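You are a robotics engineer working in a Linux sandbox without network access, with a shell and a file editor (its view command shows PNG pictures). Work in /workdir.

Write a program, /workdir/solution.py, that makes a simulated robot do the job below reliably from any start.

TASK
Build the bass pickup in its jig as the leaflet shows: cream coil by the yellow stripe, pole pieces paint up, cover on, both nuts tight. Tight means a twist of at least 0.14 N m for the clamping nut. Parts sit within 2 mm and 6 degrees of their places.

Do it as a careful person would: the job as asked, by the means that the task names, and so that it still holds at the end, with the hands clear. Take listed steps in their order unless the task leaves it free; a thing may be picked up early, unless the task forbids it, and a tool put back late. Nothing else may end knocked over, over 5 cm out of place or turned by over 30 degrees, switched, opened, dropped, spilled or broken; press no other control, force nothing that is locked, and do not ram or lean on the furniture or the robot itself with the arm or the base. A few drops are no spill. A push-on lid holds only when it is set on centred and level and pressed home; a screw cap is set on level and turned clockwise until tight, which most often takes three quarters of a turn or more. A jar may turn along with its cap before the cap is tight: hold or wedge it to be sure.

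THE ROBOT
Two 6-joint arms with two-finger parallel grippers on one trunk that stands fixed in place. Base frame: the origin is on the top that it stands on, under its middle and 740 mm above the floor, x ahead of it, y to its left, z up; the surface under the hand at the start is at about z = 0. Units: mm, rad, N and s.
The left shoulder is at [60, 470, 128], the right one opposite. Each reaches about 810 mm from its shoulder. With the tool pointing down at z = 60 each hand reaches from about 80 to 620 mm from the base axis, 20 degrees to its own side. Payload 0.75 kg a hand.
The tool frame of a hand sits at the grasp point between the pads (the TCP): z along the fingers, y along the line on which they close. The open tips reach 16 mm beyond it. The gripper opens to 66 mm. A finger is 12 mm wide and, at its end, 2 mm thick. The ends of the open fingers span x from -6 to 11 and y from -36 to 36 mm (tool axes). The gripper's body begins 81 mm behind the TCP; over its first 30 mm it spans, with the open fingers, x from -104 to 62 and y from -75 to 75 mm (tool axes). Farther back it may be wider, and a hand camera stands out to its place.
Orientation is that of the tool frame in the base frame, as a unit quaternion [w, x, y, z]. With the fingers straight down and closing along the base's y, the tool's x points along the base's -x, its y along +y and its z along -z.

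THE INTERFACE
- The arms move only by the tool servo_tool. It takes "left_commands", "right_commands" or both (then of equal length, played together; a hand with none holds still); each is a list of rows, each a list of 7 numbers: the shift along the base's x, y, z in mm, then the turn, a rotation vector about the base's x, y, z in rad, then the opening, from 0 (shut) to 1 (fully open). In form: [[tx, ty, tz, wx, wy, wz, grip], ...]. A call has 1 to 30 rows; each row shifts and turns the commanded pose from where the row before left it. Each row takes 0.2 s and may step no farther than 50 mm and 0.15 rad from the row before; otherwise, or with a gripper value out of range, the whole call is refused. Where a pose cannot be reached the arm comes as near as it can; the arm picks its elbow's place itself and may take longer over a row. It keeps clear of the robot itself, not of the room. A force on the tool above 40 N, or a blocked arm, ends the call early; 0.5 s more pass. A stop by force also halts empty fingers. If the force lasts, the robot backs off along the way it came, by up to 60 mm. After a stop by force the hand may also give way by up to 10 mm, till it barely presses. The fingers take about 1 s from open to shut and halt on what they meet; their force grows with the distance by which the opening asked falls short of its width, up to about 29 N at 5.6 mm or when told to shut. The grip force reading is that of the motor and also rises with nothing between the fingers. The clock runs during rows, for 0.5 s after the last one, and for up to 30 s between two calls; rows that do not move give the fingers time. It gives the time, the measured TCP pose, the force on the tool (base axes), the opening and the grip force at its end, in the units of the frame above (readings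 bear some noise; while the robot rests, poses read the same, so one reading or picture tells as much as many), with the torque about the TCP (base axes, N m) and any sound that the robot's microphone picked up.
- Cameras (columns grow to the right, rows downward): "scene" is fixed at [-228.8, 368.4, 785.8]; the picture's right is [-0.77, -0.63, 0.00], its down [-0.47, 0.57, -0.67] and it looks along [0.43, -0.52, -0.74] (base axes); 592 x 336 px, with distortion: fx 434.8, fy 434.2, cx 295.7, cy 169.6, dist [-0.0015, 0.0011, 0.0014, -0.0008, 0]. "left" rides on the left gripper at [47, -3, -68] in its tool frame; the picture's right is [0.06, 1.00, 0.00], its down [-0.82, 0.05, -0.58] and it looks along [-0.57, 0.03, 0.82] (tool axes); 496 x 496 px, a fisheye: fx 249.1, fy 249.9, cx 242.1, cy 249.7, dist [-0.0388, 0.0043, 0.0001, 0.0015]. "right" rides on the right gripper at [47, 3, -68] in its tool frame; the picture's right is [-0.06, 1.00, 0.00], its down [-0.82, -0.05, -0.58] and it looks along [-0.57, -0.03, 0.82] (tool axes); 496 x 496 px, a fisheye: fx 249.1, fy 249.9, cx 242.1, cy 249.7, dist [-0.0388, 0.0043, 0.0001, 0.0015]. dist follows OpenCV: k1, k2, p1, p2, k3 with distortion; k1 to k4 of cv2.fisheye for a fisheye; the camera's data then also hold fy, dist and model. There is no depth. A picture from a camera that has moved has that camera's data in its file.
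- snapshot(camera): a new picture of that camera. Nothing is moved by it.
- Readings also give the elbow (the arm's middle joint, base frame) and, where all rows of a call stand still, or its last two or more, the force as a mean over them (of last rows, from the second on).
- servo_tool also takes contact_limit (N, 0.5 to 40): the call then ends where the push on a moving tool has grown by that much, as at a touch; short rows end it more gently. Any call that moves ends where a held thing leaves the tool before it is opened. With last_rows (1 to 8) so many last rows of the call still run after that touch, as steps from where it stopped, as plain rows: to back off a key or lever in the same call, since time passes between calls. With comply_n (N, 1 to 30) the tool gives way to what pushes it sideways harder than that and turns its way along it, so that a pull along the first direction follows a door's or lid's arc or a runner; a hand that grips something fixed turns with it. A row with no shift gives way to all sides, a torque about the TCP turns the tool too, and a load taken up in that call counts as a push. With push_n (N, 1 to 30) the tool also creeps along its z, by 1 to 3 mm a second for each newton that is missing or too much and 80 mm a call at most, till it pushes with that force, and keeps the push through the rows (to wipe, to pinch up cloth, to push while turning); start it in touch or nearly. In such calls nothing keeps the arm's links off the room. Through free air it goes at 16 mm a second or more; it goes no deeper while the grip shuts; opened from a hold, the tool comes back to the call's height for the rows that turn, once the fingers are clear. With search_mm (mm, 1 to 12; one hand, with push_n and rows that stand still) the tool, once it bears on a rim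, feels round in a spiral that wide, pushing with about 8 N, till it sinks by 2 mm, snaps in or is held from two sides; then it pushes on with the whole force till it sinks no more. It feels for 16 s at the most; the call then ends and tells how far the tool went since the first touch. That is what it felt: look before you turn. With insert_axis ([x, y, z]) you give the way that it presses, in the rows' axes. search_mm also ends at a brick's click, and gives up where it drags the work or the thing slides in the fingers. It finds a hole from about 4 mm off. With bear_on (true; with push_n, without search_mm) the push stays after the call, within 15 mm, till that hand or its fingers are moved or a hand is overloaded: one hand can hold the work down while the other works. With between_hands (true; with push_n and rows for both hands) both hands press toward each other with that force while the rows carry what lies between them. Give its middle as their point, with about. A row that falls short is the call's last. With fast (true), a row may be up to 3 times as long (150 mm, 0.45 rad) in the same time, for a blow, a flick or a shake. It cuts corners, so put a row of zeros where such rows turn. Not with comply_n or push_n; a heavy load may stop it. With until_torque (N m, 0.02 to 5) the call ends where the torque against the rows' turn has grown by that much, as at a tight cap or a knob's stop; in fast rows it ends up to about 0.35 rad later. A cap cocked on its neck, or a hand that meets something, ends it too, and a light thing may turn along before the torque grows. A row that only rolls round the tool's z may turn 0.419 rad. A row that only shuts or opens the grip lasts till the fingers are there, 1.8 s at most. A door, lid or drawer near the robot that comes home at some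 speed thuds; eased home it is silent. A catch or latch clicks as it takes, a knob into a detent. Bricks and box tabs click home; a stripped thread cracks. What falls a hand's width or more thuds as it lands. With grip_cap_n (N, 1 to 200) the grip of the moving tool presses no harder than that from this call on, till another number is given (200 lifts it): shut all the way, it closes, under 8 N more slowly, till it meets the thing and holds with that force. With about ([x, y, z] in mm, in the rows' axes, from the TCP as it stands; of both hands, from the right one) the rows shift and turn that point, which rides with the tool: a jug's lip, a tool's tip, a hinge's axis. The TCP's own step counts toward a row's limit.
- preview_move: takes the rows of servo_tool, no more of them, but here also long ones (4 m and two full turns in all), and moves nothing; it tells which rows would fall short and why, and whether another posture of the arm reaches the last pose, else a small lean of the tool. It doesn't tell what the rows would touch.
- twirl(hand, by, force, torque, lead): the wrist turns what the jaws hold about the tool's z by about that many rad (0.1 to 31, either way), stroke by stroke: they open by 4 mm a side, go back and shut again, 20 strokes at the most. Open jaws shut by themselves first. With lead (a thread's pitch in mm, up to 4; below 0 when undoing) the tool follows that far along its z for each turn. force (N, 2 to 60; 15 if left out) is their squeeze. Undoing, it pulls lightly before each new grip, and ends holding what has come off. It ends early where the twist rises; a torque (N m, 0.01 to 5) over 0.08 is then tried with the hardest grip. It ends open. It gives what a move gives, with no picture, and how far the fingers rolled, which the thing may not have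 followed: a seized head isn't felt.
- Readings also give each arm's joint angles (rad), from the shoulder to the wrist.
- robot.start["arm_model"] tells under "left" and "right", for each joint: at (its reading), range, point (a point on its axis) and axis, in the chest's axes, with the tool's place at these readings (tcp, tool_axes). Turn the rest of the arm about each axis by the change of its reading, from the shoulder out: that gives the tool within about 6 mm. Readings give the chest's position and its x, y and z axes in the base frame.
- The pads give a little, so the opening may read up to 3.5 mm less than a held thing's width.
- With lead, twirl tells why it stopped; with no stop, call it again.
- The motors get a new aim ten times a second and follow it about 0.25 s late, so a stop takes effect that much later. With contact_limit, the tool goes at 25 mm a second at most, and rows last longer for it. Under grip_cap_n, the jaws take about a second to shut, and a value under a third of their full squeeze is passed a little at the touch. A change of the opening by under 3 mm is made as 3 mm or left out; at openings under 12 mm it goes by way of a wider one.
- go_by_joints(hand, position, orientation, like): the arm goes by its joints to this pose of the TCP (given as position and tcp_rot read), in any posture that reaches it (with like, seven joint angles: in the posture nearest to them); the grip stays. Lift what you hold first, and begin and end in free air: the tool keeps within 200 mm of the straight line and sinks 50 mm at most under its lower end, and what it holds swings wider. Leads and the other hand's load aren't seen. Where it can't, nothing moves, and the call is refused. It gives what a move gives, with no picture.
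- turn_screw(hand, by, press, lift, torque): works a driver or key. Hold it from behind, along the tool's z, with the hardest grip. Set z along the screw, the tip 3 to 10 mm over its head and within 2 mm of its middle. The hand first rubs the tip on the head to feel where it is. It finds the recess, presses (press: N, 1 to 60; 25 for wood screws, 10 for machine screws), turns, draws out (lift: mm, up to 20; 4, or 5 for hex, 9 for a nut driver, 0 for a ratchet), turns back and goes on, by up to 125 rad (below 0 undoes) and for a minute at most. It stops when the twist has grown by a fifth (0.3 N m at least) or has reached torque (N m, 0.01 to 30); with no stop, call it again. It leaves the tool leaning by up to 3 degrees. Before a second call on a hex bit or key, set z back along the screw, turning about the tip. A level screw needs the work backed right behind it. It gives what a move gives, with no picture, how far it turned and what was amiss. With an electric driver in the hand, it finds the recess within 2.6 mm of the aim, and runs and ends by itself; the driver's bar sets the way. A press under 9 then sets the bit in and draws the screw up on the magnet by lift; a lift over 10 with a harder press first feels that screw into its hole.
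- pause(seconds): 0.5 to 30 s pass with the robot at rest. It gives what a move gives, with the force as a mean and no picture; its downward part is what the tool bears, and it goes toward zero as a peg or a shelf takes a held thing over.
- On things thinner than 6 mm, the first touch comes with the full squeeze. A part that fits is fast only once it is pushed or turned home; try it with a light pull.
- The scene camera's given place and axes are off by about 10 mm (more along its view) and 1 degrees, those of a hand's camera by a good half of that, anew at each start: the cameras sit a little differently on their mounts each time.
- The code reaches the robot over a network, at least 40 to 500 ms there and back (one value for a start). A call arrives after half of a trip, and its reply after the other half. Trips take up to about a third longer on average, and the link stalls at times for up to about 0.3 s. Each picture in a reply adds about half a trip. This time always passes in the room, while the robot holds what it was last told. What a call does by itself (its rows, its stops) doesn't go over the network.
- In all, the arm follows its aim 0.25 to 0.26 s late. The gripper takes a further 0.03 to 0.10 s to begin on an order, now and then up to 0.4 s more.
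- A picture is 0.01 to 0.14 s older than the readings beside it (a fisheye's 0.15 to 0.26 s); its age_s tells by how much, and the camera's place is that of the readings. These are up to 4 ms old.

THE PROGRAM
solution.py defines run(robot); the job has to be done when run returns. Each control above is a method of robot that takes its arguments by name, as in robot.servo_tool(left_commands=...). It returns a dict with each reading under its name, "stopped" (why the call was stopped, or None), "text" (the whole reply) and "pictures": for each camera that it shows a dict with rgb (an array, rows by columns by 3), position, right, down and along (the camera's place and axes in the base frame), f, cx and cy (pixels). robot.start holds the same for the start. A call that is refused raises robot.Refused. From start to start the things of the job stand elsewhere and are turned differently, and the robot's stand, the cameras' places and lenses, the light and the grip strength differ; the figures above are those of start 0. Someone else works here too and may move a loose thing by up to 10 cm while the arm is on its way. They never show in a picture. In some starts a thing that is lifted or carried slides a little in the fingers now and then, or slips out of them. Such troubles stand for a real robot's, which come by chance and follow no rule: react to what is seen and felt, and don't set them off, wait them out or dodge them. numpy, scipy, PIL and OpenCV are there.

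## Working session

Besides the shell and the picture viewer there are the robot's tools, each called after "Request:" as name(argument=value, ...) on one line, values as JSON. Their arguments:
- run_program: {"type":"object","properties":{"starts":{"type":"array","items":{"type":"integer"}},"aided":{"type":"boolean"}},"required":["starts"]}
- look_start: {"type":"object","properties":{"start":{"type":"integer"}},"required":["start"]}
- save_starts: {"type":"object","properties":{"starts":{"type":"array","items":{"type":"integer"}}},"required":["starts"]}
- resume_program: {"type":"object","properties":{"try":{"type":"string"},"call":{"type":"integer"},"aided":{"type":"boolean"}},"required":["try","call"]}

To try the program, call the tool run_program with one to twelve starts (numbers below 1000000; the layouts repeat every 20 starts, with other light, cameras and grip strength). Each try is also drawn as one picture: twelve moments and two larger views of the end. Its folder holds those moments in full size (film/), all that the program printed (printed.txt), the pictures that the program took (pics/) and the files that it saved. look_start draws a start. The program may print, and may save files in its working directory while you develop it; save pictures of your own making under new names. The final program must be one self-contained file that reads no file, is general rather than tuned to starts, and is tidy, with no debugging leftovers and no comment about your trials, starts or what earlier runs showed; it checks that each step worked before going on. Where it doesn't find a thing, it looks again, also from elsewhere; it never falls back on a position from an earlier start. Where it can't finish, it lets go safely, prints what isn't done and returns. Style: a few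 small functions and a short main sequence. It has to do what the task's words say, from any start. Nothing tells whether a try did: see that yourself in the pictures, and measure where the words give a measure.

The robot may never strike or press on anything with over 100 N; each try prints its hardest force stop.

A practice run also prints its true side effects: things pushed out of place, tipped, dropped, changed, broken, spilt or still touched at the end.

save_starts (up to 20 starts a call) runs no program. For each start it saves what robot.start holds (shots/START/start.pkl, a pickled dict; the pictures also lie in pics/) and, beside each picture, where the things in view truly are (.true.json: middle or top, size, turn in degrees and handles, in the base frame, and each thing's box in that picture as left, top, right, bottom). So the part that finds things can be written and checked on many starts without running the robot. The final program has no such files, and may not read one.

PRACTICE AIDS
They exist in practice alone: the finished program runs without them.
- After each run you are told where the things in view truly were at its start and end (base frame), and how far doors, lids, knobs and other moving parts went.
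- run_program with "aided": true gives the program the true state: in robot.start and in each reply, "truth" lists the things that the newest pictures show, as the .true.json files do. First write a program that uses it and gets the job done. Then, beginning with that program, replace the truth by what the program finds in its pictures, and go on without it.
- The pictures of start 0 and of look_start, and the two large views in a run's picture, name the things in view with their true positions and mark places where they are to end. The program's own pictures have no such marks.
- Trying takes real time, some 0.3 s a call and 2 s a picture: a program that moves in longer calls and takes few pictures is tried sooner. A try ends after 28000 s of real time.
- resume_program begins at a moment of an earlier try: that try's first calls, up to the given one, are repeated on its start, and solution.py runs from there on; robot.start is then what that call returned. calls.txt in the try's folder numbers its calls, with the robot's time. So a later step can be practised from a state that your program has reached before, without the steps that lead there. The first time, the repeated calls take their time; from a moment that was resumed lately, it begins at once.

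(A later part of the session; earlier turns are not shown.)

View /workdir/runs/105_start114/film.png

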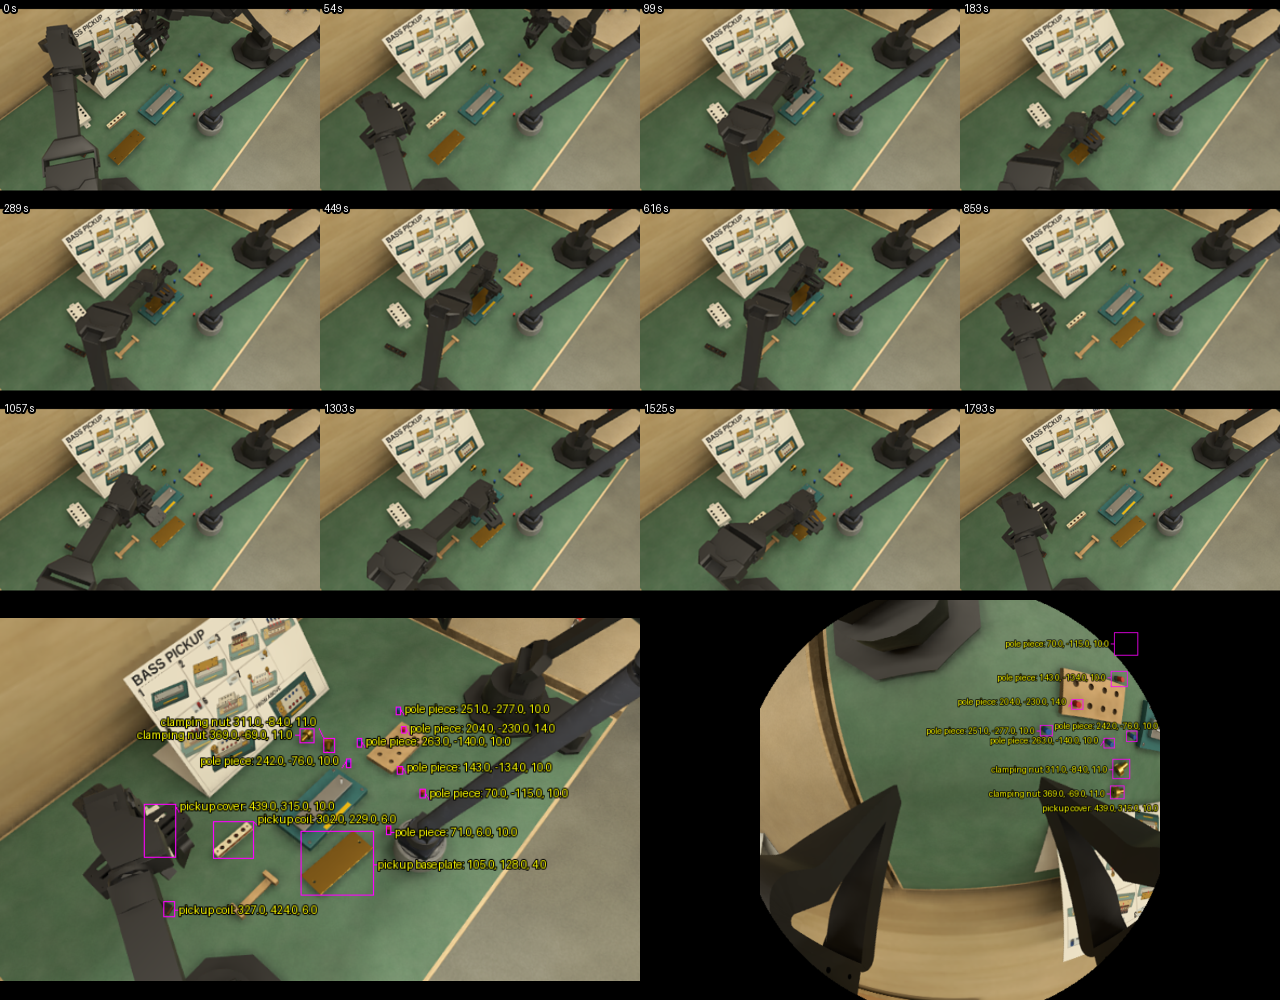

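View /workdir/runs/105_start115/film.png

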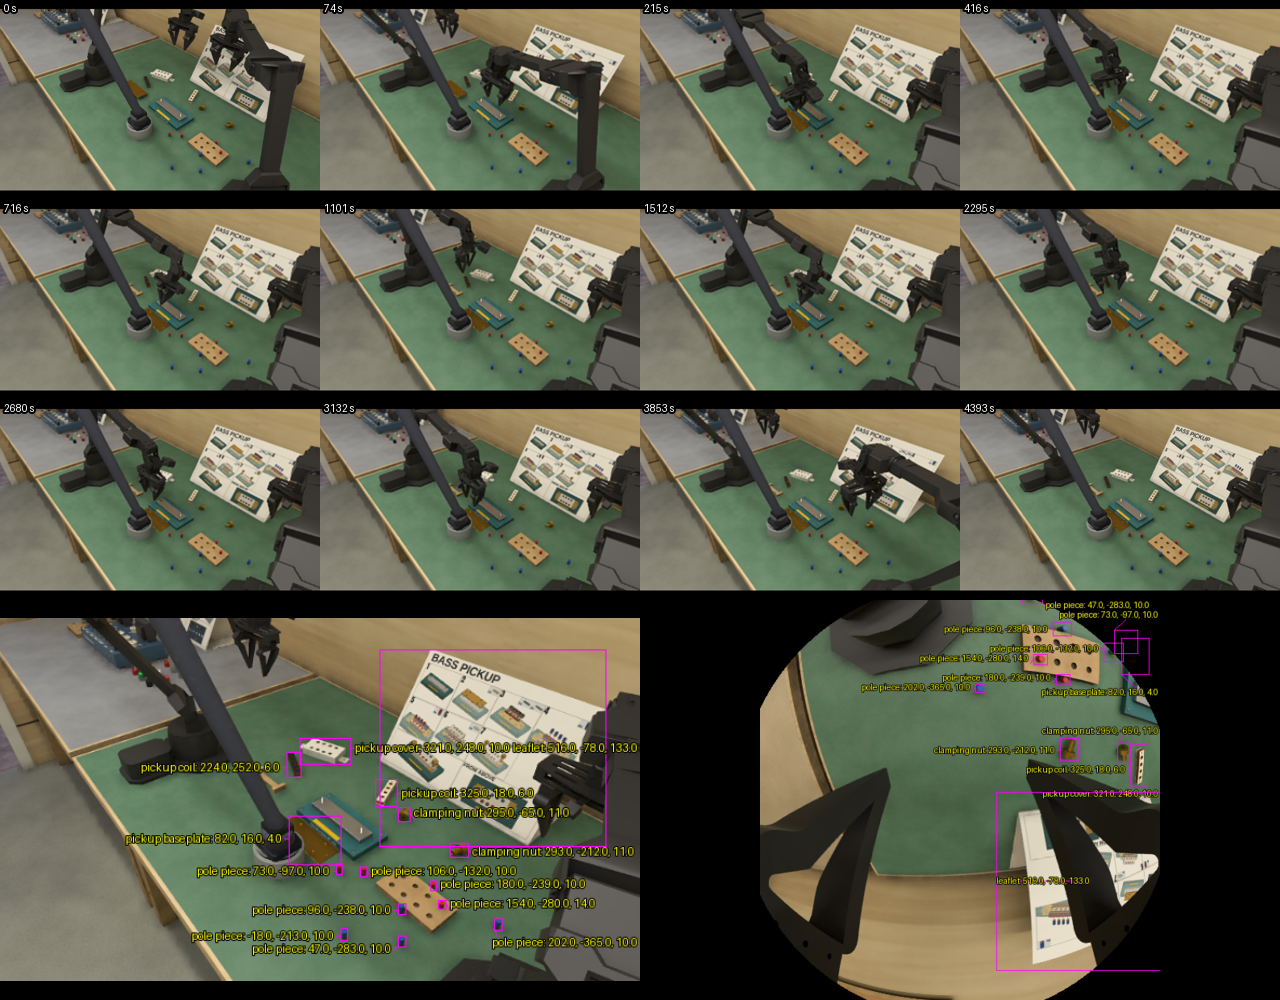

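```bash
cd /workdir; cat runs/105_start114/printed.txt | head -40; sed -n 95,135p runs/105_start114/calls.txt | cut -c1-220; ls runs/105_start114/pics | wc -l
```

```text
Mishap on trying to fit a plate: stopped in row 9 (left hand): the held thing left the tool; the commanded pose is now the measured one
Mishap on trying to fit a plate: the plate would not go into its seat
Mishap on trying to fit a plate: the plate would not go into its seat
Mishap on trying to fit a plate: the plate would not go into its seat
Mishap on trying to fit a plate: the plate would not go into its seat
Mishap on trying to fit a plate: the plate would not go into its seat
Mishap on trying to fit a plate: the plate would not go into its seat
Mishap on trying to fit a plate: the plate would not go into its seat
Not done: fit a plate, fit a cream coil, fit a black coil, fit a blue pole, fit a blue pole, fit a blue pole, fit a blue pole, fit a red pole, fit a red pole, fit a red pole, fit a red pole, fit a cover, fit a nut, fit a nut, tighten a nut, tighten a nut
95 175.9 s preview_move
96 180.1 s servo_tool
97 181.1 s servo_tool
98 181.1 s snapshot
99 182.8 s servo_tool
100 184.4 s servo_tool
101 184.5 s snapshot
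102 186.2 s servo_tool
103 187.7 s servo_tool
104 188.6 s servo_tool
105 188.8 s preview_move
106 190.1 s servo_tool
107 193.0 s servo_tool
108 193.8 s go_by_joints
109 194.9 s servo_tool
110 195.9 s servo_tool
111 197.5 s servo_tool
112 198.3 s go_by_joints
113 201.3 s servo_tool
114 202.5 s servo_tool
115 202.6 s snapshot
116 205.9 s servo_tool
117 207.1 s servo_tool
118 207.1 s snapshot
119 210.2 s servo_tool
120 211.4 s servo_tool
121 211.4 s snapshot
122 214.5 s servo_tool
123 215.7 s servo_tool
124 215.8 s snapshot
125 218.1 s go_by_joints
126 221.7 s servo_tool
127 222.9 s servo_tool
128 223.0 s snapshot
129 225.8 s servo_tool
130 227.0 s servo_tool
131 227.1 s snapshot
132 231.4 s servo_tool
133 232.6 s servo_tool
134 232.7 s snapshot
135 232.8 s preview_move
478
```

```bash
cd /workdir; cat src/h_handling.py
```

```text
# -------------------------------------------------------- taking and putting

# How far a thing's pose may be off (mm, rad; in its own frame) in the fingers, and once built in.
IN_HAND = {"flat": [0.3, 4, 4, 0.1, 0.003, 0.004], "pole": [3, 0.03, 0.05, 0.002, 0.004, 0.001],
           "nut": [3, 0.03, 1.5, 0.002, 0.02, 0.001]}
DIP, SUNK, BLOCKED = 4.0, -2.5, -0.7  # how far a part is led past its entry; the heights read when it is in, and when on the rim
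HEAD = 21.7  # the width of a nut's head in the fingers
THREAD_TOP, TURNING_HEIGHT = 38.0, 69.5  # where a nut's foot meets the thread; where the fingertips just clear the cover
SNUG, TIGHT = 0.15, 0.22  # twists (N m): the one asked for, and that one with the wrist's own friction on top
NIP, LOOSE = 1.0, 25  # a hard stroke, and a turn that leaves a nut well short of the cover (rad)
SEATED = [[0.7, 0.7, 3, 0.03, 0.03, 0.02], [0.5, 0.5, 3, 0.004, 0.004, 0.001]]
JIG_PLAY, BUILT_IN, SETTLED = [5, 5, 0.7, 0.004, 0.004, 0.03], [1, 1, 0.1, 0.002, 0.002, 0.02], [2, 2, 1, 0.004, 0.004, 0.02]


def refit(bench, view, thing, start, play, reaches=(8, 5, 3, 2, 2)):
    """Fit a thing near start, in the base frame, minding what else stands in the view."""
    to_camera, held = inv(view.camera), view.arm.held
    if held is not None:
        held.pose = view.tool @ view.arm.load
    others = [(other.shape, to_camera @ other.pose) for other in bench.things
              if not thing.same(other) and np.linalg.norm(other.middle - thing.middle) < 130]
    fit = view.fit(thing.shape, to_camera @ start, play, reaches, others)
    return fit._replace(pose=view.camera @ fit.pose)


def track(bench, arm, thing):
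    """Make sure that a loose thing still is where it was, and correct its pose."""
    view = bench.look(arm)
    masks = colour_masks(view)

    def filled(fit):
        return (overlap(view, masks, thing.kind, fit.pose) or 0) if thing.name in ROUND else fit.count / len(thing.shape.points)

    starts = [shift(x, y) @ thing.pose for x, y in ((0, 0), (4, 0), (-4, 0), (0, 4), (0, -4))]
    fits = [refit(bench, view, thing, start, play_of(thing.name, start)) for start in starts]
    fit = max(fits, key=lambda fit: fit.score + filled(fit))
    log("track", thing.kind, fit, thing.pose)
    log("   filled", filled(fit))
    if fit.score + filled(fit) < (1.2 if thing.upright and thing.name != "pole" else 1):
        raise Trouble(f"the {thing.name} is no longer where it was")
    thing.pose = fit.pose


def poised(thing, grip, opening):
    """The tool pose just over a thing from which the open fingers slide down along its sides to the grip."""
    T = thing.pose @ grip
    tips = min(apply(T, finger_slices(opening, side, 2)[0])[:, 2].min() for side in BOTH)
    up = Z - T[2, 1] * T[:3, 1]
    return shift(*up * (thing.top + 4 - tips) / up[2]) @ T


def reach_down(arm, thing, grip):
    """Bring the open fingers round a thing; round the baseplate's pins, till their tips bear on the plate. Gives the miss (mm)."""
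    if not by_pins(thing, grip):
        return arm.settle(thing.pose @ grip, within=0.5, tries=4)
    line_up(arm, thing.pose @ grip)
    return dip(arm, thing.pose @ grip, 0)


def take(bench, thing, plan):
    """Grip a loose thing as planned."""
    arm, thing.pose = plan.arm, plan.source
    bench.use(arm)
    others = [other for other in bench.things if other is not thing]
    arm.opening = max((opening_for(thing, plan.grip, spare) for spare in SPARE),
                      key=lambda opening: min(bench.margins(thing.pose @ plan.grip, opening, others)[1:].min(), 1.5))
    bench.travel(arm, bench.above(arm, thing.pose @ plan.grip))
    arm.send([], rest=2)
    track(bench, arm, thing)
    arm.settle(poised(thing, plan.grip, arm.opening), within=1, tries=3)
    track(bench, arm, thing)
    if reach_down(arm, thing, plan.grip) > 2.5:
        raise Trouble(f"the fingers did not get down round the {thing.name}")
    arm.set_jaws(0)
    if abs(arm.width + 1.3 - span(thing, plan.grip)) > 2:
        raise Trouble(f"the fingers missed the {thing.name}")
    arm.held, arm.load = thing, squared(inv(arm.tool) @ thing.pose, inv(plan.grip))
    arm.taken, arm.source = arm.load, thing.pose


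def squared(load, planned):
    """A pose in the tool frame, centred and lined up as the pads do it."""
    step = between(planned, load) * [1, 0, 1, 0, 1, 0]
    return shift(*step[:3]) @ pose(motion(step)[:3, :3] @ planned[:3, :3], planned[:3, 3])


def holding(arm):
    return arm.held is not None and arm.width > span(arm.held, inv(arm.taken)) - 4.5


def measure_load(view):
    """Measure how the thing lies in the fingers, where it may have slid. Gives whether that is clear enough to go on."""
    arm, usable = view.arm, view.usable
    thing = arm.held
    if not holding(arm):
        raise Trouble(f"the {thing.name} slipped out of the fingers")
    view.usable = view.rim if thing.name == "pole" else usable
    slides, tilts = (0,) if thing.name == "pole" else (0, 4, 8), (0,) if thing.name in ROUND else (0, -5, 5)
    starts = [inv(arm.mount()) @ arm.taken @ shift(z=-slide) @ turn(X, tilt) for slide in slides for tilt in tilts]
    fit = max((view.fit(thing.shape, start, IN_HAND.get(thing.name, IN_HAND["flat"])) for start in starts), key=lambda fit: fit.score)
    view.usable, clear = usable, fit.score > {"pole": 0.3, "nut": 0.55}.get(thing.name, 0.4)
    log("load", thing.kind, fit, inv(arm.mount()) @ arm.taken)
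    arm.load = arm.mount() @ fit.pose if clear else arm.taken
    return clear or thing.name == "pole"


def look_with_load(bench, arm):
    view = bench.look(arm)
    if not measure_load(view):
        raise Trouble(f"the {arm.held.name} has shifted in the fingers")
    return view


def let_go(bench, arm):
    """Open the fingers a little and rise clear."""
    if arm.held is not None:
        arm.held.pose = arm.tool @ arm.load
    arm.held = None
    arm.set_jaws(min(max(arm.width + 1 + LET_GO, 16), FULL_OPENING))
    if abs(arm.tool[2, 1]) > 0.3:
        arm.move(arm.tool @ shift(z=-20))
    bench.rise(arm)


def lower(arm, T, floor):
    """Sink toward T in short steps, till the tool is at most floor above it or is held up. Gives its height over T."""
    aim = height = (arm.tool - T)[2, 3]
    while aim > floor and height - aim < 3.5:
        aim = max(aim - 5.5, floor)
        arm.move(shift(z=aim) @ T, rest=3)
        height = (arm.tool - T)[2, 3]
        log("  lower", round(aim, 1), (arm.tool - T)[:3, 3], "floor", floor, "F", arm.reply[arm.hand + "_ft_force"][2], "r", round(np.linalg.norm((arm.tool[:3, 3] - arm.points[0])[:2])), arm.held.name)
    return height


def put_down(bench, arm, target):
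    """Set the held thing on the table."""
    bench.travel(arm, bench.above(arm, target @ inv(arm.load)))
    arm.send([], rest=2)
    measure_load(bench.look(arm))
    arm.settle(shift(z=12) @ target @ inv(arm.load), within=1, tries=3)
    lower(arm, target @ inv(arm.load), -4)
    arm.send([arm.q + arm.leads(arm.q).mean(0)])
    thing = arm.held
    let_go(bench, arm)
    thing.pose = shift(*(thing.pose - target)[:2, 3]) @ target


def unload(bench, arm):
    """Rise clear, and set down what the hand still holds the way it lay before."""
    if not holding(arm):
        bench.things = [thing for thing in bench.things if thing is not arm.held]
        arm.held = None
        return let_go(bench, arm)
    thing, corners = arm.held, apply(arm.source, arm.held.shape.corners)
    rest = shift(*-corners.mean(0)[:2], -corners[:, 2].min()) @ arm.source
    places = [T for spot in free_spots(bench, thing, arm.tool[:3, 3])[:10] for T in spun(thing, spot @ rest, range(0, 360, 45))]
    place = easiest(bench, arm, thing, places, inv(arm.taken))[1]
    put_down(bench, arm, arm.source if place is None or thing.name == "plate" else place)


def ways_out(bench, arm, thing):
    """Short shifts that bring a thing farther into the open and into the arm's reach, the best first."""
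    def room(way):
        gaps = [shape.distance(apply(inv(place), points + share * way)).min() for share in (0.3, 0.6, 1) for shape, place in obstacles]
        stretch = np.linalg.norm((thing.middle + way - arm.points[0])[:2])
        return np.minimum(gaps, 30).sum() + min(bench.ground.room(points + way).min(), 100) - max(stretch, 530) + min(stretch, 230)

    points = apply(thing.pose, np.vstack([thing.shape.points, thing.shape.corners]))
    obstacles = bench.bodies + [(other.shape, other.pose) for other in bench.things if other is not thing]
    rolls = thing.name in ROUND and abs(thing.pose[2, 2]) < 0.7
    ways = np.outer(BOTH, unit(np.cross(Z, thing.pose[:3, 2]))) if rolls else circle(16)
    best, *rest = sorted(40 * ways, key=room, reverse=True)
    return [best] + [way for way in rest[:5] if room(way) > room(np.zeros(3))]


def strokes(bench, thing, ways):
    """Poses of the shut fingers, each with a shift from there that draws a thing along: from behind it, or else by its top."""
    def touches(tips, way):
        poses = [shift(*tips) @ turn(Z, angle) @ turn(Y, lean) @ fingertips()
                 for lean in (0, 20, -20, 40) for angle in range(0, 360, 45)]
        rooms = [min(bench.margins(P, 0, others)[1:].min() for P in (T, shift(*way) @ T)) for T in poses]
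        return [(poses[index], way) for index in np.argsort(-np.minimum(rooms, 3), kind="stable") if rooms[index] > 0.4]

    others = [other for other in bench.things if other is not thing]
    for way, gap in itertools.product(ways, (11, 4.5)):
        behind = thing.middle + unit(way) * (((apply(thing.pose, thing.shape.corners) - thing.middle) @ unit(way)).min() - gap)
        yield from (stroke for stroke in touches([*behind[:2], level(others, behind) + DIP + thing.shape.size.min() / 4], way)
                    if bench.margins(shift(z=-DIP) @ stroke[0], 0, [thing])[-1] > 0.5)
    if thing.upright:
        top = apply(thing.pose, thing.shape.size * Z)
        yield from touches(top, ways[0] + Z * np.clip(level(others, top + ways[0]) + thing.shape.size[2] - top[2], -10, 0))


def drag(bench, thing):
    """Draw a thing that the fingers can't get round into the open."""
    arm = bench.nearest(thing.middle)
    for T, way in strokes(bench, thing, ways_out(bench, arm, thing)):
        if all(bench.open_to(arm, arm.posture(P)) for P in (T, shift(*way) @ T)):
            break
    else:
        raise Trouble(f"the {thing.name} lies where the hand can't get at it")
    bench.use(arm)
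    arm.opening, middle = FULL_OPENING / 2, thing.middle
    bench.travel(arm, bench.above(arm, T))
    arm.send([], rest=2)
    track(bench, arm, thing)
    T = shift(*(thing.middle - middle)[:2]) @ T
    arm.set_jaws(0)
    arm.settle(shift(z=5) @ T, within=1, tries=3)
    for share in np.linspace(0, 1.5, 6):
        if (arm.tool - T)[:3, 3] @ way < 0.9 * way @ way:
            arm.move(shift(*share * way - DIP * Z) @ T)
            log("  drag", (arm.tool - T)[:3, 3], arm.reply[arm.hand + "_ft_force"])
    bench.rise(arm)


def line_up(arm, T):
    """Hover so that the shoulder's arc, the arm's steadiest move, leads down through T."""
    hover = arm.true_pose(arm.swung(arm.nearby(T), T[2, 3] + 3.5))
    for count in range(8):
        miss = (arm.true_pose(arm.swung(arm.q, T[2, 3])) - T)[:2, 3]
        if np.linalg.norm(miss) < 0.25 + 0.05 * count and abs((arm.tool - hover)[2, 3]) < 2:
            break
        arm.settle(hover, within=0, tries=1)
    log("  lined up", count, miss, (arm.tool - T)[2, 3])


def dip(arm, T, stirs):
    """Swing down a little past T, where a part meets its opening, and stir it there till it sinks. Gives its height over T."""
    leads = arm.leads(arm.q)
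    command = arm.swung(arm.q, T[2, 3] - DIP) + np.where(SHOULDER, leads[1], leads.mean(0))
    arm.send([command], rest=3)
    log("  dip", (arm.tool - T)[:3, 3], np.array(arm.reply[arm.hand + "_ft_force"]))
    sideways = np.linalg.pinv(arm.chain(arm.q)[1][:2] * WRIST)
    for radius in 1.5 + 0.7 * np.arange(stirs):
        if (arm.tool - T)[2, 3] < SUNK:
            break
        arm.send([command + sideways @ (radius * way[:2]) for way in circle(9)], rest=2)
        log("  stir", radius, (arm.tool - T)[:3, 3], np.array(arm.reply[arm.hand + "_ft_force"]))
    return (arm.tool - T)[2, 3]


def wind(arm, angle, height=None, **options):
    """Roll the wrist alone, clockwise, the shoulder bearing down toward a height if one is given. Gives why it stopped, or None."""
    leads = arm.leads(arm.q)
    command = arm.q + leads.mean(0) if height is None else arm.swung(arm.q, height) + np.where(SHOULDER, leads[1], leads.mean(0))
    return arm.send([command + arm.clockwise * part for part in np.linspace(0, angle, int(abs(angle) / 0.135) + 2)[1:]], **options)


def roll_span(bench, arm):
    """The least and the greatest roll that the wrist reaches from here with the gripper clear of the surroundings."""
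    ends = []
    for way in BOTH:
        q, step = arm.q, 0.2 * way * arm.clockwise
        while way * (q @ arm.clockwise) < 2.6 and bench.margins(arm.true_pose(q + step), arm.opening)[1:].min() > 1:
            q = q + step
        ends.append(q @ arm.clockwise)
    return ends


def twist(arm):
    return arm.reply[arm.hand + "_ft_torque"][2]


def grip_head(arm, axis, roll, offset=0):
    """Open the fingers, roll the wrist to this angle and grip the nut's head afresh, its axis at offset along the tool's x."""
    def upright():
        return shift(*axis) @ turn(Z, heading(-arm.tool[:3, 0])) @ DOWN @ shift(-offset)

    for offset in offset + np.array([0, 1.5, 3]):
        arm.set_jaws(HEAD + 10)
        arm.settle(upright(), within=3, tries=2)
        wind(arm, roll - arm.roll)
        arm.settle(upright(), within=0.8, tries=3)
        arm.set_jaws(0)
        if abs(arm.width - HEAD) < 2.5:
            return
        log("  regrip", arm.width, arm.tool[:3, 3] - axis)
    raise Trouble("the nut is not on its stud")


def nip_up(arm):
    """Turn on in small steps past a whole flat of the head, so that the nut takes all the twist that the pads can give.

    Gives the greatest twist read (N m)."""
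    start, leads, twists = arm.tool @ shift(PAD_MIDDLE), arm.leads(arm.q).mean(0), [0]
    for angle in np.linspace(0, np.degrees(NIP), 9)[1:]:
        if arm.send([arm.nearby(start @ turn(Z, angle) @ shift(-PAD_MIDDLE)) + leads]):
            break
        twists.append(twist(arm))
        drift = (arm.tool @ shift(PAD_MIDDLE) - start)[:3, 3]
        log("    ", twists[-1], drift, arm.width)
        if twists[-1] > 2 * SNUG or np.linalg.norm(drift) > 3.5 or arm.tool[2, 3] < TURNING_HEIGHT - 2.5:
            break
    log("  nip", np.array(twists), arm.tool[:3, 3], arm.width)
    return max(twists)


def run_down(bench, arm, stud, most, raised=0):
    """Turn a nut down its stud, stroke by stroke, by about so many rad. Gives whether it met resistance before that."""
    (first, last), turned, stopped = roll_span(bench, arm), 0, False
    if last - first < NIP:
        raise Trouble("there is no room for turning the nut")
    while turned < most and not stopped:
        grip_head(arm, [*stud[:2], TURNING_HEIGHT + raised * (turned < 14)], first)
        while arm.roll < last - 0.2 and not stopped:
            stopped = wind(arm, min(last - arm.roll, 1.6), TURNING_HEIGHT, until_torque=0.08) or twist(arm) > SNUG
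        turned += arm.roll - first
        log("  stroke", round(turned, 1), arm.tool[:3, 3], twist(arm), arm.width, bool(stopped), arm.reply[arm.hand + "_ft_force"])
    return bool(stopped)


def tighten(bench, step):
    """Turn a nut on till it is tight."""
    (arm, stud), peaks = bench.studs[step.seat[1, 3]], [0]
    bench.use(arm)
    arm.opening = HEAD + 10
    poses = [shift(*stud[:2], TURNING_HEIGHT) @ turn(Z, angle) @ DOWN for angle in range(0, 360, 30)]
    T = max(poses, key=lambda T: (arm.posture(T) is not None, bench.margins(T, arm.opening)[1:].min()))
    bench.travel(arm, bench.above(arm, T))
    arm.settle(T, within=1, tries=3)
    last = roll_span(bench, arm)[1]
    while len(peaks) < 12 and (peaks[-1] >= SNUG or run_down(bench, arm, stud, 45)):
        grip_head(arm, [*stud[:2], TURNING_HEIGHT + 0.7], min(arm.roll, last - NIP), PAD_MIDDLE)
        peaks.append(nip_up(arm))
        if sum(peak >= TIGHT for peak in peaks) >= 2 or min(peaks[-5:]) >= SNUG:
            del bench.studs[step.seat[1, 3]]
            return let_go(bench, arm)
    raise Trouble("the nut does not get tight")


# ------------------------------------------------------------------ building

Step = collections.namedtuple("Step", "kind seat base entry")


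def make_steps():
    """The leaflet's steps: the part, its seat in the jig, what carries it, and how high above its seat it first meets that."""
    deck = BLOCK_TOP + PLATE_TOP
    sides = {"cream": -COIL_X, "black": COIL_X}
    return ([Step("plate", shift(z=BLOCK_TOP), ["jig"], STUD_TOP - BLOCK_TOP)]
            + [Step(coil, shift(x, 0, deck), ["plate"], 7) for coil, x in sides.items()]
            + [Step(paint, shift(sides[coil], y, deck), [coil], COIL_TOP) for paint, coil in (("blue", "black"), ("red", "cream"))
               for y in HOLE_YS]
            + [Step("cover", shift(z=deck), ["jig", "cream", "black"], STUD_TOP - deck)]
            + [Step("nut", shift(0, end * STUD_Y, THREAD_TOP), ["jig"], STUD_TOP - THREAD_TOP) for end in BOTH])


def sight_seat(bench, view, step):
    """How the seat, as this view shows it, lies off the place where it is expected: a list of one, or of none."""
    for guide in [thing for thing in bench.things if thing.done and thing.name in ("jig", "plate", "coil")]:
        fit = refit(bench, view, guide, guide.pose, JIG_PLAY)
        log("jig", guide.kind, fit, guide.pose)
        if fit.count >= 20 and fit.score >= 0.6:
            break
    else:
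        return []
    drift, offsets = fit.pose @ inv(guide.pose), []
    for thing in bench.things:
        if thing is bench.jig and "jig" in step.base:
            offsets.append(between(thing.pose @ step.seat, drift @ thing.pose @ step.seat))
        elif thing.done and thing.kind in step.base:
            fit = refit(bench, view, thing, drift @ thing.pose, BUILT_IN, (4, 3, 2, 2))
            log("base", thing.kind, fit, drift @ thing.pose)
            carried = (fit.pose if fit.score > 0.55 and fit.count > 25 else drift @ thing.pose) @ inv(thing.pose)
            offsets.append(between(bench.jig.pose @ step.seat, carried @ bench.jig.pose @ step.seat))
    return [np.mean(offsets, 0)]


def aim(bench, arm, step, target):
    """Bring the held part right over its seat. Gives the tool pose at which it is seated."""
    wide, offsets = arm.held.shape.size[0] > 40, []
    for sides in ((82, 68, 50), (-82, -68, -50)) if wide else ((0,),):
        poses = [bench.above(arm, target @ shift(side) @ inv(arm.load)) for side in sides]
        for T in [T for T in poses if not wide or arm.posture(T) is not None and bench.margins(T, arm.width).min() > 1][:1]:
            bench.travel(arm, T)
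            arm.send([], rest=2)
            offsets += sight_seat(bench, look_with_load(bench, arm), step)
    seat = displaced(target, np.mean(offsets or [np.zeros(6)], 0))
    bench.travel(arm, bench.above(arm, seat @ inv(arm.load)))
    arm.settle(shift(z=step.entry + 4) @ seat @ inv(arm.load), within=0.6, tries=2)
    view = look_with_load(bench, arm)
    offsets = offsets if wide else sight_seat(bench, view, step) or offsets
    if not offsets:
        raise Trouble("the jig can't be made out")
    return displaced(target, np.mean(offsets, 0)) @ inv(arm.load)


def insert(bench, arm, step, target):
    """Lower the held part into its seat. Gives where its foot has got to.

    Where it is held up on the rim, the height of that touch tells how far it sticks out, which corrects the next aim.
    A pole that binds in its hole is not drawn back, as it would lift the coil; it drops home when it is let go."""
    for stirs in (1, 2, 3, 4):
        T = aim(bench, arm, step, target)
        line_up(arm, shift(z=step.entry) @ T)
        height = dip(arm, shift(z=step.entry) @ T, stirs)
        if height < SUNK:
            T[:2, 3] = arm.tool[:2, 3]
            if lower(arm, T, -2.5) < 3.5 or arm.held.name == "pole":
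                return apply(T @ arm.load, np.zeros(3))
        else:
            arm.taken = arm.load @ shift(z=BLOCKED - height)
        bench.rise(arm)
    raise Trouble(f"the {arm.held.name} would not go into its seat")


def choose(bench, step):
    """The part that serves a step best, and its next move."""
    parts = [thing for thing in bench.things if thing.kind == step.kind and not thing.done]
    for group in ([part for part in parts if bench.jig.covers(part.middle, 0)], [part for part in parts if part.upright], parts):
        plans = [(part, next_move(bench, part, bench.jig.pose @ step.seat)) for part in group]
        part, plan = min(plans, key=lambda option: option[1].cost, default=(None, NO_MOVE))
        if plan.arm is not None:
            break
    if part is None:
        raise Trouble(f"no {step.kind} part is in sight")
    return part, plan


def fetch(bench, step):
    """Get a part for this step into a hand, the right way up. Gives the move that seats it."""
    for _ in range(5):
        part, plan = choose(bench, step)
        if not part.upright or plan.arm is None or bench.jig.covers(part.middle, 0):
            bench.inspect(part.middle, 25)
            part, plan = choose(bench, step)
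        if plan.arm is None:
            log("DRAG", step.kind, part.middle, part.pose[:3, 2])
            drag(bench, part)
            bench.inspect(part.middle, 80)
            continue
        log("FETCH", step.kind, plan.arm.hand, round(plan.cost, 1), part.middle, part.pose[:3, 2], "to", plan.target[:3, 3], "lean", round(np.degrees(np.arccos(-(plan.source @ plan.grip)[2, 2]))))
        take(bench, part, plan)
        if bench.jig.covers(plan.target[:3, 3], 0):
            return plan
        put_down(bench, plan.arm, plan.target)
    raise Trouble(f"the {step.kind} part could not be brought into a good position")


def sits(bench, arm, part):
    """Whether the hand's camera shows a part at its pose in the jig."""
    view = bench.look(arm)
    jig = refit(bench, view, bench.jig, bench.jig.pose, JIG_PLAY)
    seat = jig.pose @ inv(bench.jig.pose) @ part.pose
    fit = refit(bench, view, part, seat, SEATED[part.name in ROUND], (5, 3, 2, 2))
    off = np.abs(apply(fit.pose, part.shape.corners) - apply(seat, part.shape.corners)).max(0)
    log("seated", part.kind, fit, seat)
    log("   off", off, "jig", jig.score, jig.count, overlap(view, colour_masks(view), part.kind, fit.pose) if part.name in ROUND else "")
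    if part.name in ROUND:
        return fit.score > 0.5 and (off < [2.5, 2.5, 6]).all() and (overlap(view, colour_masks(view), part.kind, fit.pose) or 0) > 0.5
    return fit.score > 0.65 and (off < [2, 2, 2.8]).all()


def seat_taken(bench, arm, part):
    """Whether a part sits at its pose in the jig, as seen from above and from several sides."""
    bench.use(arm)
    arm.opening = opening_for(part, turn(Z, 90))
    poses = [bench.above(arm, shift(*part.middle) @ turn(Z, angle) @ DOWN) for angle in (0, 60, -60, 120, -120)]
    for T in [T for T in poses if bench.safe(arm, T)][:3]:
        bench.travel(arm, T)
        arm.send([], rest=3)
        if sits(bench, arm, part):
            return True
    return False


def check_coil(bench, arm, step):
    """Make sure that a pole's coil has stayed in its seat. If it hasn't, it and its poles count as loose again."""
    coil = next(thing for thing in bench.things if thing.kind in step.base)
    if refit(bench, bench.look(arm), coil, coil.pose, SETTLED).score < 0.45 and not seat_taken(bench, arm, coil):
        bench.things = [thing for thing in bench.things if thing.kind not in (coil.kind, step.kind)]
        raise Trouble("the coil has come out of its seat")


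def clear_seat(bench, part):
    """Take loose things of other kinds off a part's seat."""
    for thing in [thing for thing in bench.things if not thing.done and thing.kind != part.kind and part.covers(thing.middle, 5)]:
        plan = best_move(bench, thing, alike(thing, thing.pose), [thing.pose], (0, 135))
        if plan.arm is not None:
            take(bench, thing, plan)
            unload(bench, plan.arm)


def build(bench, step):
    """Put one part into its seat, unless it has got there in a try before. Nuts are left loose."""
    part = Thing(step.kind, bench.jig.pose @ step.seat)
    arm, foot = bench.nearest(part.middle), part.pose[:3, 3]
    if not (bench.mishaps and seat_taken(bench, arm, part)):
        clear_seat(bench, part)
        plan = fetch(bench, step)
        arm, carried = plan.arm, plan.arm.held
        foot = insert(bench, arm, step, plan.target)
        if part.name == "nut":
            arm.held, carried.pose = None, part.pose
            run_down(bench, arm, foot, LOOSE, raised=2)
            part.pose = shift(z=-3) @ part.pose
        let_go(bench, arm)
        bench.things.remove(carried)
        if not (sits(bench, arm, part) or seat_taken(bench, arm, part)):
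            raise Trouble(f"the {part.name} does not sit in its place")
    bench.things = [thing for thing in bench.things if not part.same(thing)] + [part]
    part.done = True
    if part.name == "pole":
        check_coil(bench, arm, step)
    if part.name == "nut":
        bench.studs[step.seat[1, 3]] = arm, foot
```

```bash
cd /workdir; cat src/g_plans.py; cat src/i_main.py
```

```text
# ------------------------------------------------------------- choosing grips

SPARE = (15, 12, 7)  # by how much the fingers open wider than a thing, as there is room
LET_GO, PAD_MIDDLE = 7, 3
DETOUR = 20  # the cost of setting a part down and taking it anew
# How high over a flat thing's underside the fingertips go, each with a cost.
TIP_HEIGHTS = {"plate": {-4: 0, -2: 15}, "cover": {7: 0, 13: 8}, "coil": {3: 0, 7: 8}, ON_EDGE: {10: 0}}
LEANS = (0, 15, -15, 22, -22, 30, -30)
BY_PINS = 40  # the cost of taking the baseplate by a pair of its pins, as is needed where it lies on the mat
# For each angle between the tool and a round thing's axis: the height of the grip and how far the tips go past it.
ROUND_GRIPS = {"pole": {0: (17, 3.5), 10: (17, 3), 20: (17, 2.5), 30: (17, 2),
                        40: (10, 0.3), 70: (10, 2), 90: (11, 3), 110: (11, 2), 135: (11, 0.3)},
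               "nut": {0: (25, 5), 15: (25, 4), 45: (25, 4), 70: (25, 5), 90: (25, 6), 110: (24, 5), 135: (22, 4)}}

Move = collections.namedtuple("Move", "cost arm grip source target")
NO_MOVE = Move(np.inf, None, None, None, None)


def fingertips(depth=0):
    """The tool pointing down, the middle of its fingertips so far below the origin."""
    return DOWN @ shift(-PAD_MIDDLE, 0, depth - 16)


def grips(name, angles):
    """Tool poses in a thing's frame at these angles to its axis, each with a cost for leaning and for being off centre."""
    if name not in ROUND:
        holds = [(cost + abs(along) / 2, along, height, lean) for height, cost in TIP_HEIGHTS[name].items()
                 for lean in LEANS for along in (0, 20, -20)]
        holds += [(BY_PINS, PIN_Y if lean < 0 else -PIN_Y, PLATE_TOP, lean) for lean in LEANS if name == "plate"]
        return [(cost + (lean / 10) ** 2, shift(0, along, height + abs(lean) / 12) @ turn(X, lean) @ turn(Z, 90) @ fingertips())
                for cost, along, height, lean in holds]
    across = [((angle / 10) ** 2 if angle < 35 else 2 * (angle in (70, 110)),
               shift(z=height) @ turn(Y, -angle) @ turn(Z, flip) @ fingertips(depth))
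              for angle, (height, depth) in ROUND_GRIPS[name].items() if angles[0] <= angle <= angles[1]
              for flip in (0, 180)[:1 + (angle > 0)]]
    end_to_end = [(8 + abs(lean) / 5, shift(z=SHAPES[name].size[2] / 2) @ turn(Z, lean) @ turn(Y, -90) @ turn(Z, flip) @ fingertips(2))
                  for flip in (90, 270) for lean in (0, 20, -20)]
    return across + end_to_end * (angles[1] >= 90)


def by_pins(thing, grip):
    return thing.name == "plate" and abs(apply(grip, [PAD_MIDDLE, 0, 16])[1]) > PIN_Y - 10


def span(thing, grip):
    """A thing's width between the fingers."""
    if by_pins(thing, grip):
        return 2 * (COIL_X + PIN_RADIUS)
    return np.ptp(apply(inv(grip), thing.shape.corners)[:, 1])


def opening_for(thing, grip, spare=SPARE[-1]):
    return min(span(thing, grip) + spare, FULL_OPENING)


def spun(thing, place, angles):
    """A thing's pose turned about the vertical through its middle."""
    middle = apply(place, thing.shape.size * Z / 2)
    return [shift(*middle) @ turn(Z, angle) @ shift(*-middle) @ place for angle in angles]


def alike(thing, place):
    """The poses that can't be told from this one."""
    angles = (0, 180) if thing.name not in ROUND else range(0, 360, 15) if abs(place[2, 2]) > 0.7 else (0,)
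    return [place @ turn(Z, angle) for angle in angles]


def easiest(bench, arm, thing, places, grip):
    """Of these places of a thing, the one at which the grip is least awkward, with its cost."""
    others, best = [other for other in bench.things if other is not thing], (np.inf, None)
    reaches = [np.linalg.norm(apply(place @ grip, -200 * Z)[:2] - arm.points[0, :2]) for place in places]
    for place, reach in zip(places, reaches):
        far = (max(reach - 490, 0) / 20) ** 2 + (max(230 - reach, 0) / 20) ** 2
        if reach > 600 or far > best[0]:
            continue
        margins = bench.margins(place @ grip, opening_for(thing, grip), others)
        cost = far + np.sum(np.maximum(3 - margins[1:], 0) ** 2) + (1 + (place @ grip)[0, 0]) / 10
        cost += 10 * sum(np.linalg.norm(between(place @ grip, T) / [15, 15, 200, 0.4, 0.4, 0.6]) < 1 for T in bench.mishaps)
        q = arm.posture(place @ grip) if margins[0] > -0.2 and margins[1:].min() > 0.4 and cost < best[0] else None
        if q is not None:
            cost += np.sum(np.square([max(0.6 - q[4], 0) * 6, max(abs(q[5]) - 2.5, 0) * 3, q[5] / 4]))
            if cost < best[0] and bench.open_to(arm, q):
                best = cost, place
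    return best


def best_move(bench, thing, sources, targets, angles):
    """The least awkward way to take a thing at one of the sources and put it at one of the targets."""
    best = NO_MOVE
    for cost, grip in sorted(grips(thing.name, angles), key=lambda option: option[0]):
        for arm in bench.arms if cost < best.cost else ():
            taking, source = easiest(bench, arm, thing, sources, grip)
            if cost + taking < best.cost:
                putting, target = easiest(bench, arm, thing, targets, grip)
                best = min(best, Move(cost + taking + putting, arm, grip, source, target), key=lambda move: move.cost)
    return best


def free_spots(bench, thing, near):
    """Places on the table with room for a thing, those closest to near first."""
    spots = np.array([(x, y, 5.0) for x in range(130, 420, 40) for y in range(-320, 321, 40)])
    obstacles = bench.bodies + [(other.shape, other.pose) for other in bench.things if other is not thing]
    room = np.min([bench.ground.room(spots) - 20] + [shape.distance(apply(inv(place), spots)) for shape, place in obstacles], 0)
    spots = spots[room > thing.shape.size.max() / 2 + 25]
    return [shift(x, y) for x, y, _ in sorted(spots, key=lambda spot: np.linalg.norm(spot - near))]


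def next_move(bench, thing, seat):
    """A part's move into its seat, or else to a free spot and an attitude from which it gets there more easily."""
    sources, seats = alike(thing, shift(z=max(-thing.bottom, 0)) @ thing.pose), alike(thing, seat)
    seating = (0, 0 if thing.name == "nut" else 30)
    spots = free_spots(bench, thing, (seat[:3, 3] + thing.middle) / 2)[:24]
    if thing.name == ON_EDGE:
        tipping = [T for spot in spots[:6] for T in spun(thing, spot @ shift(z=4.3) @ turn(Y, 46), range(0, 360, 30))]
        return best_move(bench, thing, sources, tipping, seating)
    best = best_move(bench, thing, sources, seats, seating) if thing.upright else NO_MOVE
    righting = (0, 30) if thing.upright or thing.name not in ROUND else (35, 50)
    to_stand, to_lie = (best_move(bench, thing, sources, sources, angles).cost / 2 for angles in (righting, (60, 135)))
    for spot in spots:
        if DETOUR + min(to_stand, to_lie) >= best.cost:
            break
        standing = spun(thing, spot, range(0, 360, 15))
        onward = DETOUR + best_move(bench, thing, standing, seats, seating).cost
        if onward + to_stand < best.cost:
            first = best_move(bench, thing, sources, standing, righting)
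            best = min(best, first._replace(cost=first.cost + onward), key=lambda move: move.cost)
        if onward + to_lie + DETOUR < best.cost and thing.name in ROUND and not thing.upright:
            second = best_move(bench, thing, spun(thing, spot @ lying(thing.name, 0), range(0, 360, 30)), standing, righting)
            first = best_move(bench, thing, sources, [second.source], (60, 135)) if second.arm else second
            best = min(best, first._replace(cost=first.cost + second.cost + onward + DETOUR), key=lambda move: move.cost)
    return best


# ------------------------------------------------------------- the whole job


def open_jobs(bench):
    """What is still to do, in the leaflet's order. The nuts are tightened once both are on."""
    def built(step):
        return any(thing.done and Thing(step.kind, bench.jig.pose @ step.seat).same(thing) for thing in bench.things)

    steps = make_steps()
    return ([(build, step) for step in steps if not built(step)]
            + [(tighten, step) for step in steps[:-3:-1] if not built(step) or step.seat[1, 3] in bench.studs])


def title(action, step):
    return f"{'tighten' if action is tighten else 'fit'} a {step.kind} {KINDS.get(step.kind, '')}".strip()


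def recover(bench, step):
    """After a mishap: empty the hand and look round the spot; everywhere, if the part is missing or mishaps go on."""
    unload(bench, bench.working)
    bench.inspect(bench.working.tool[:3, 3], 130)
    if len(bench.mishaps) > 3 or sum(thing.kind == step.kind for thing in bench.things) < COUNTS.get(step.kind, 1):
        bench.search(SLANTS[len(bench.mishaps) - 1])


def attempt(bench, action, step):
    """Try one job, and keep count of the mishaps in a row."""
    try:
        if bench.mishaps:
            recover(bench, step)
        action(bench, step)
        bench.mishaps = []
    except SETBACKS as trouble:
        print(f"Mishap on trying to {title(action, step)}:", trouble)
        log("TROUBLE", trouble)
        bench.mishaps.append(bench.goal)


def begin(bench):
    """Survey the table, in up to three tries. Gives whether that worked."""
    for _ in range(3):
        try:
            bench.explore()
            return True
        except SETBACKS as trouble:
            print("Mishap on surveying the table:", trouble)
    return False


def assemble(bench):
    """Work through the jobs till all are done or one of them keeps failing."""
    for _ in range(80):
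        if open_jobs(bench) and len(bench.mishaps) <= len(SLANTS):
            attempt(bench, *open_jobs(bench)[0])


def withdraw(bench):
    """Let go of whatever is held and take both hands away from the work."""
    for action in (lambda: holding(bench.working) and unload(bench, bench.working), lambda: let_go(bench, bench.working),
                   lambda: bench.park(bench.working)):
        try:
            action()
        except SETBACKS as trouble:
            print("While withdrawing:", trouble)


def run(robot):
    bench = Bench(robot)
    if begin(bench):
        assemble(bench)
    withdraw(bench)
    if open_jobs(bench):
        print("Not done:", ", ".join(title(*job) for job in open_jobs(bench)))
```

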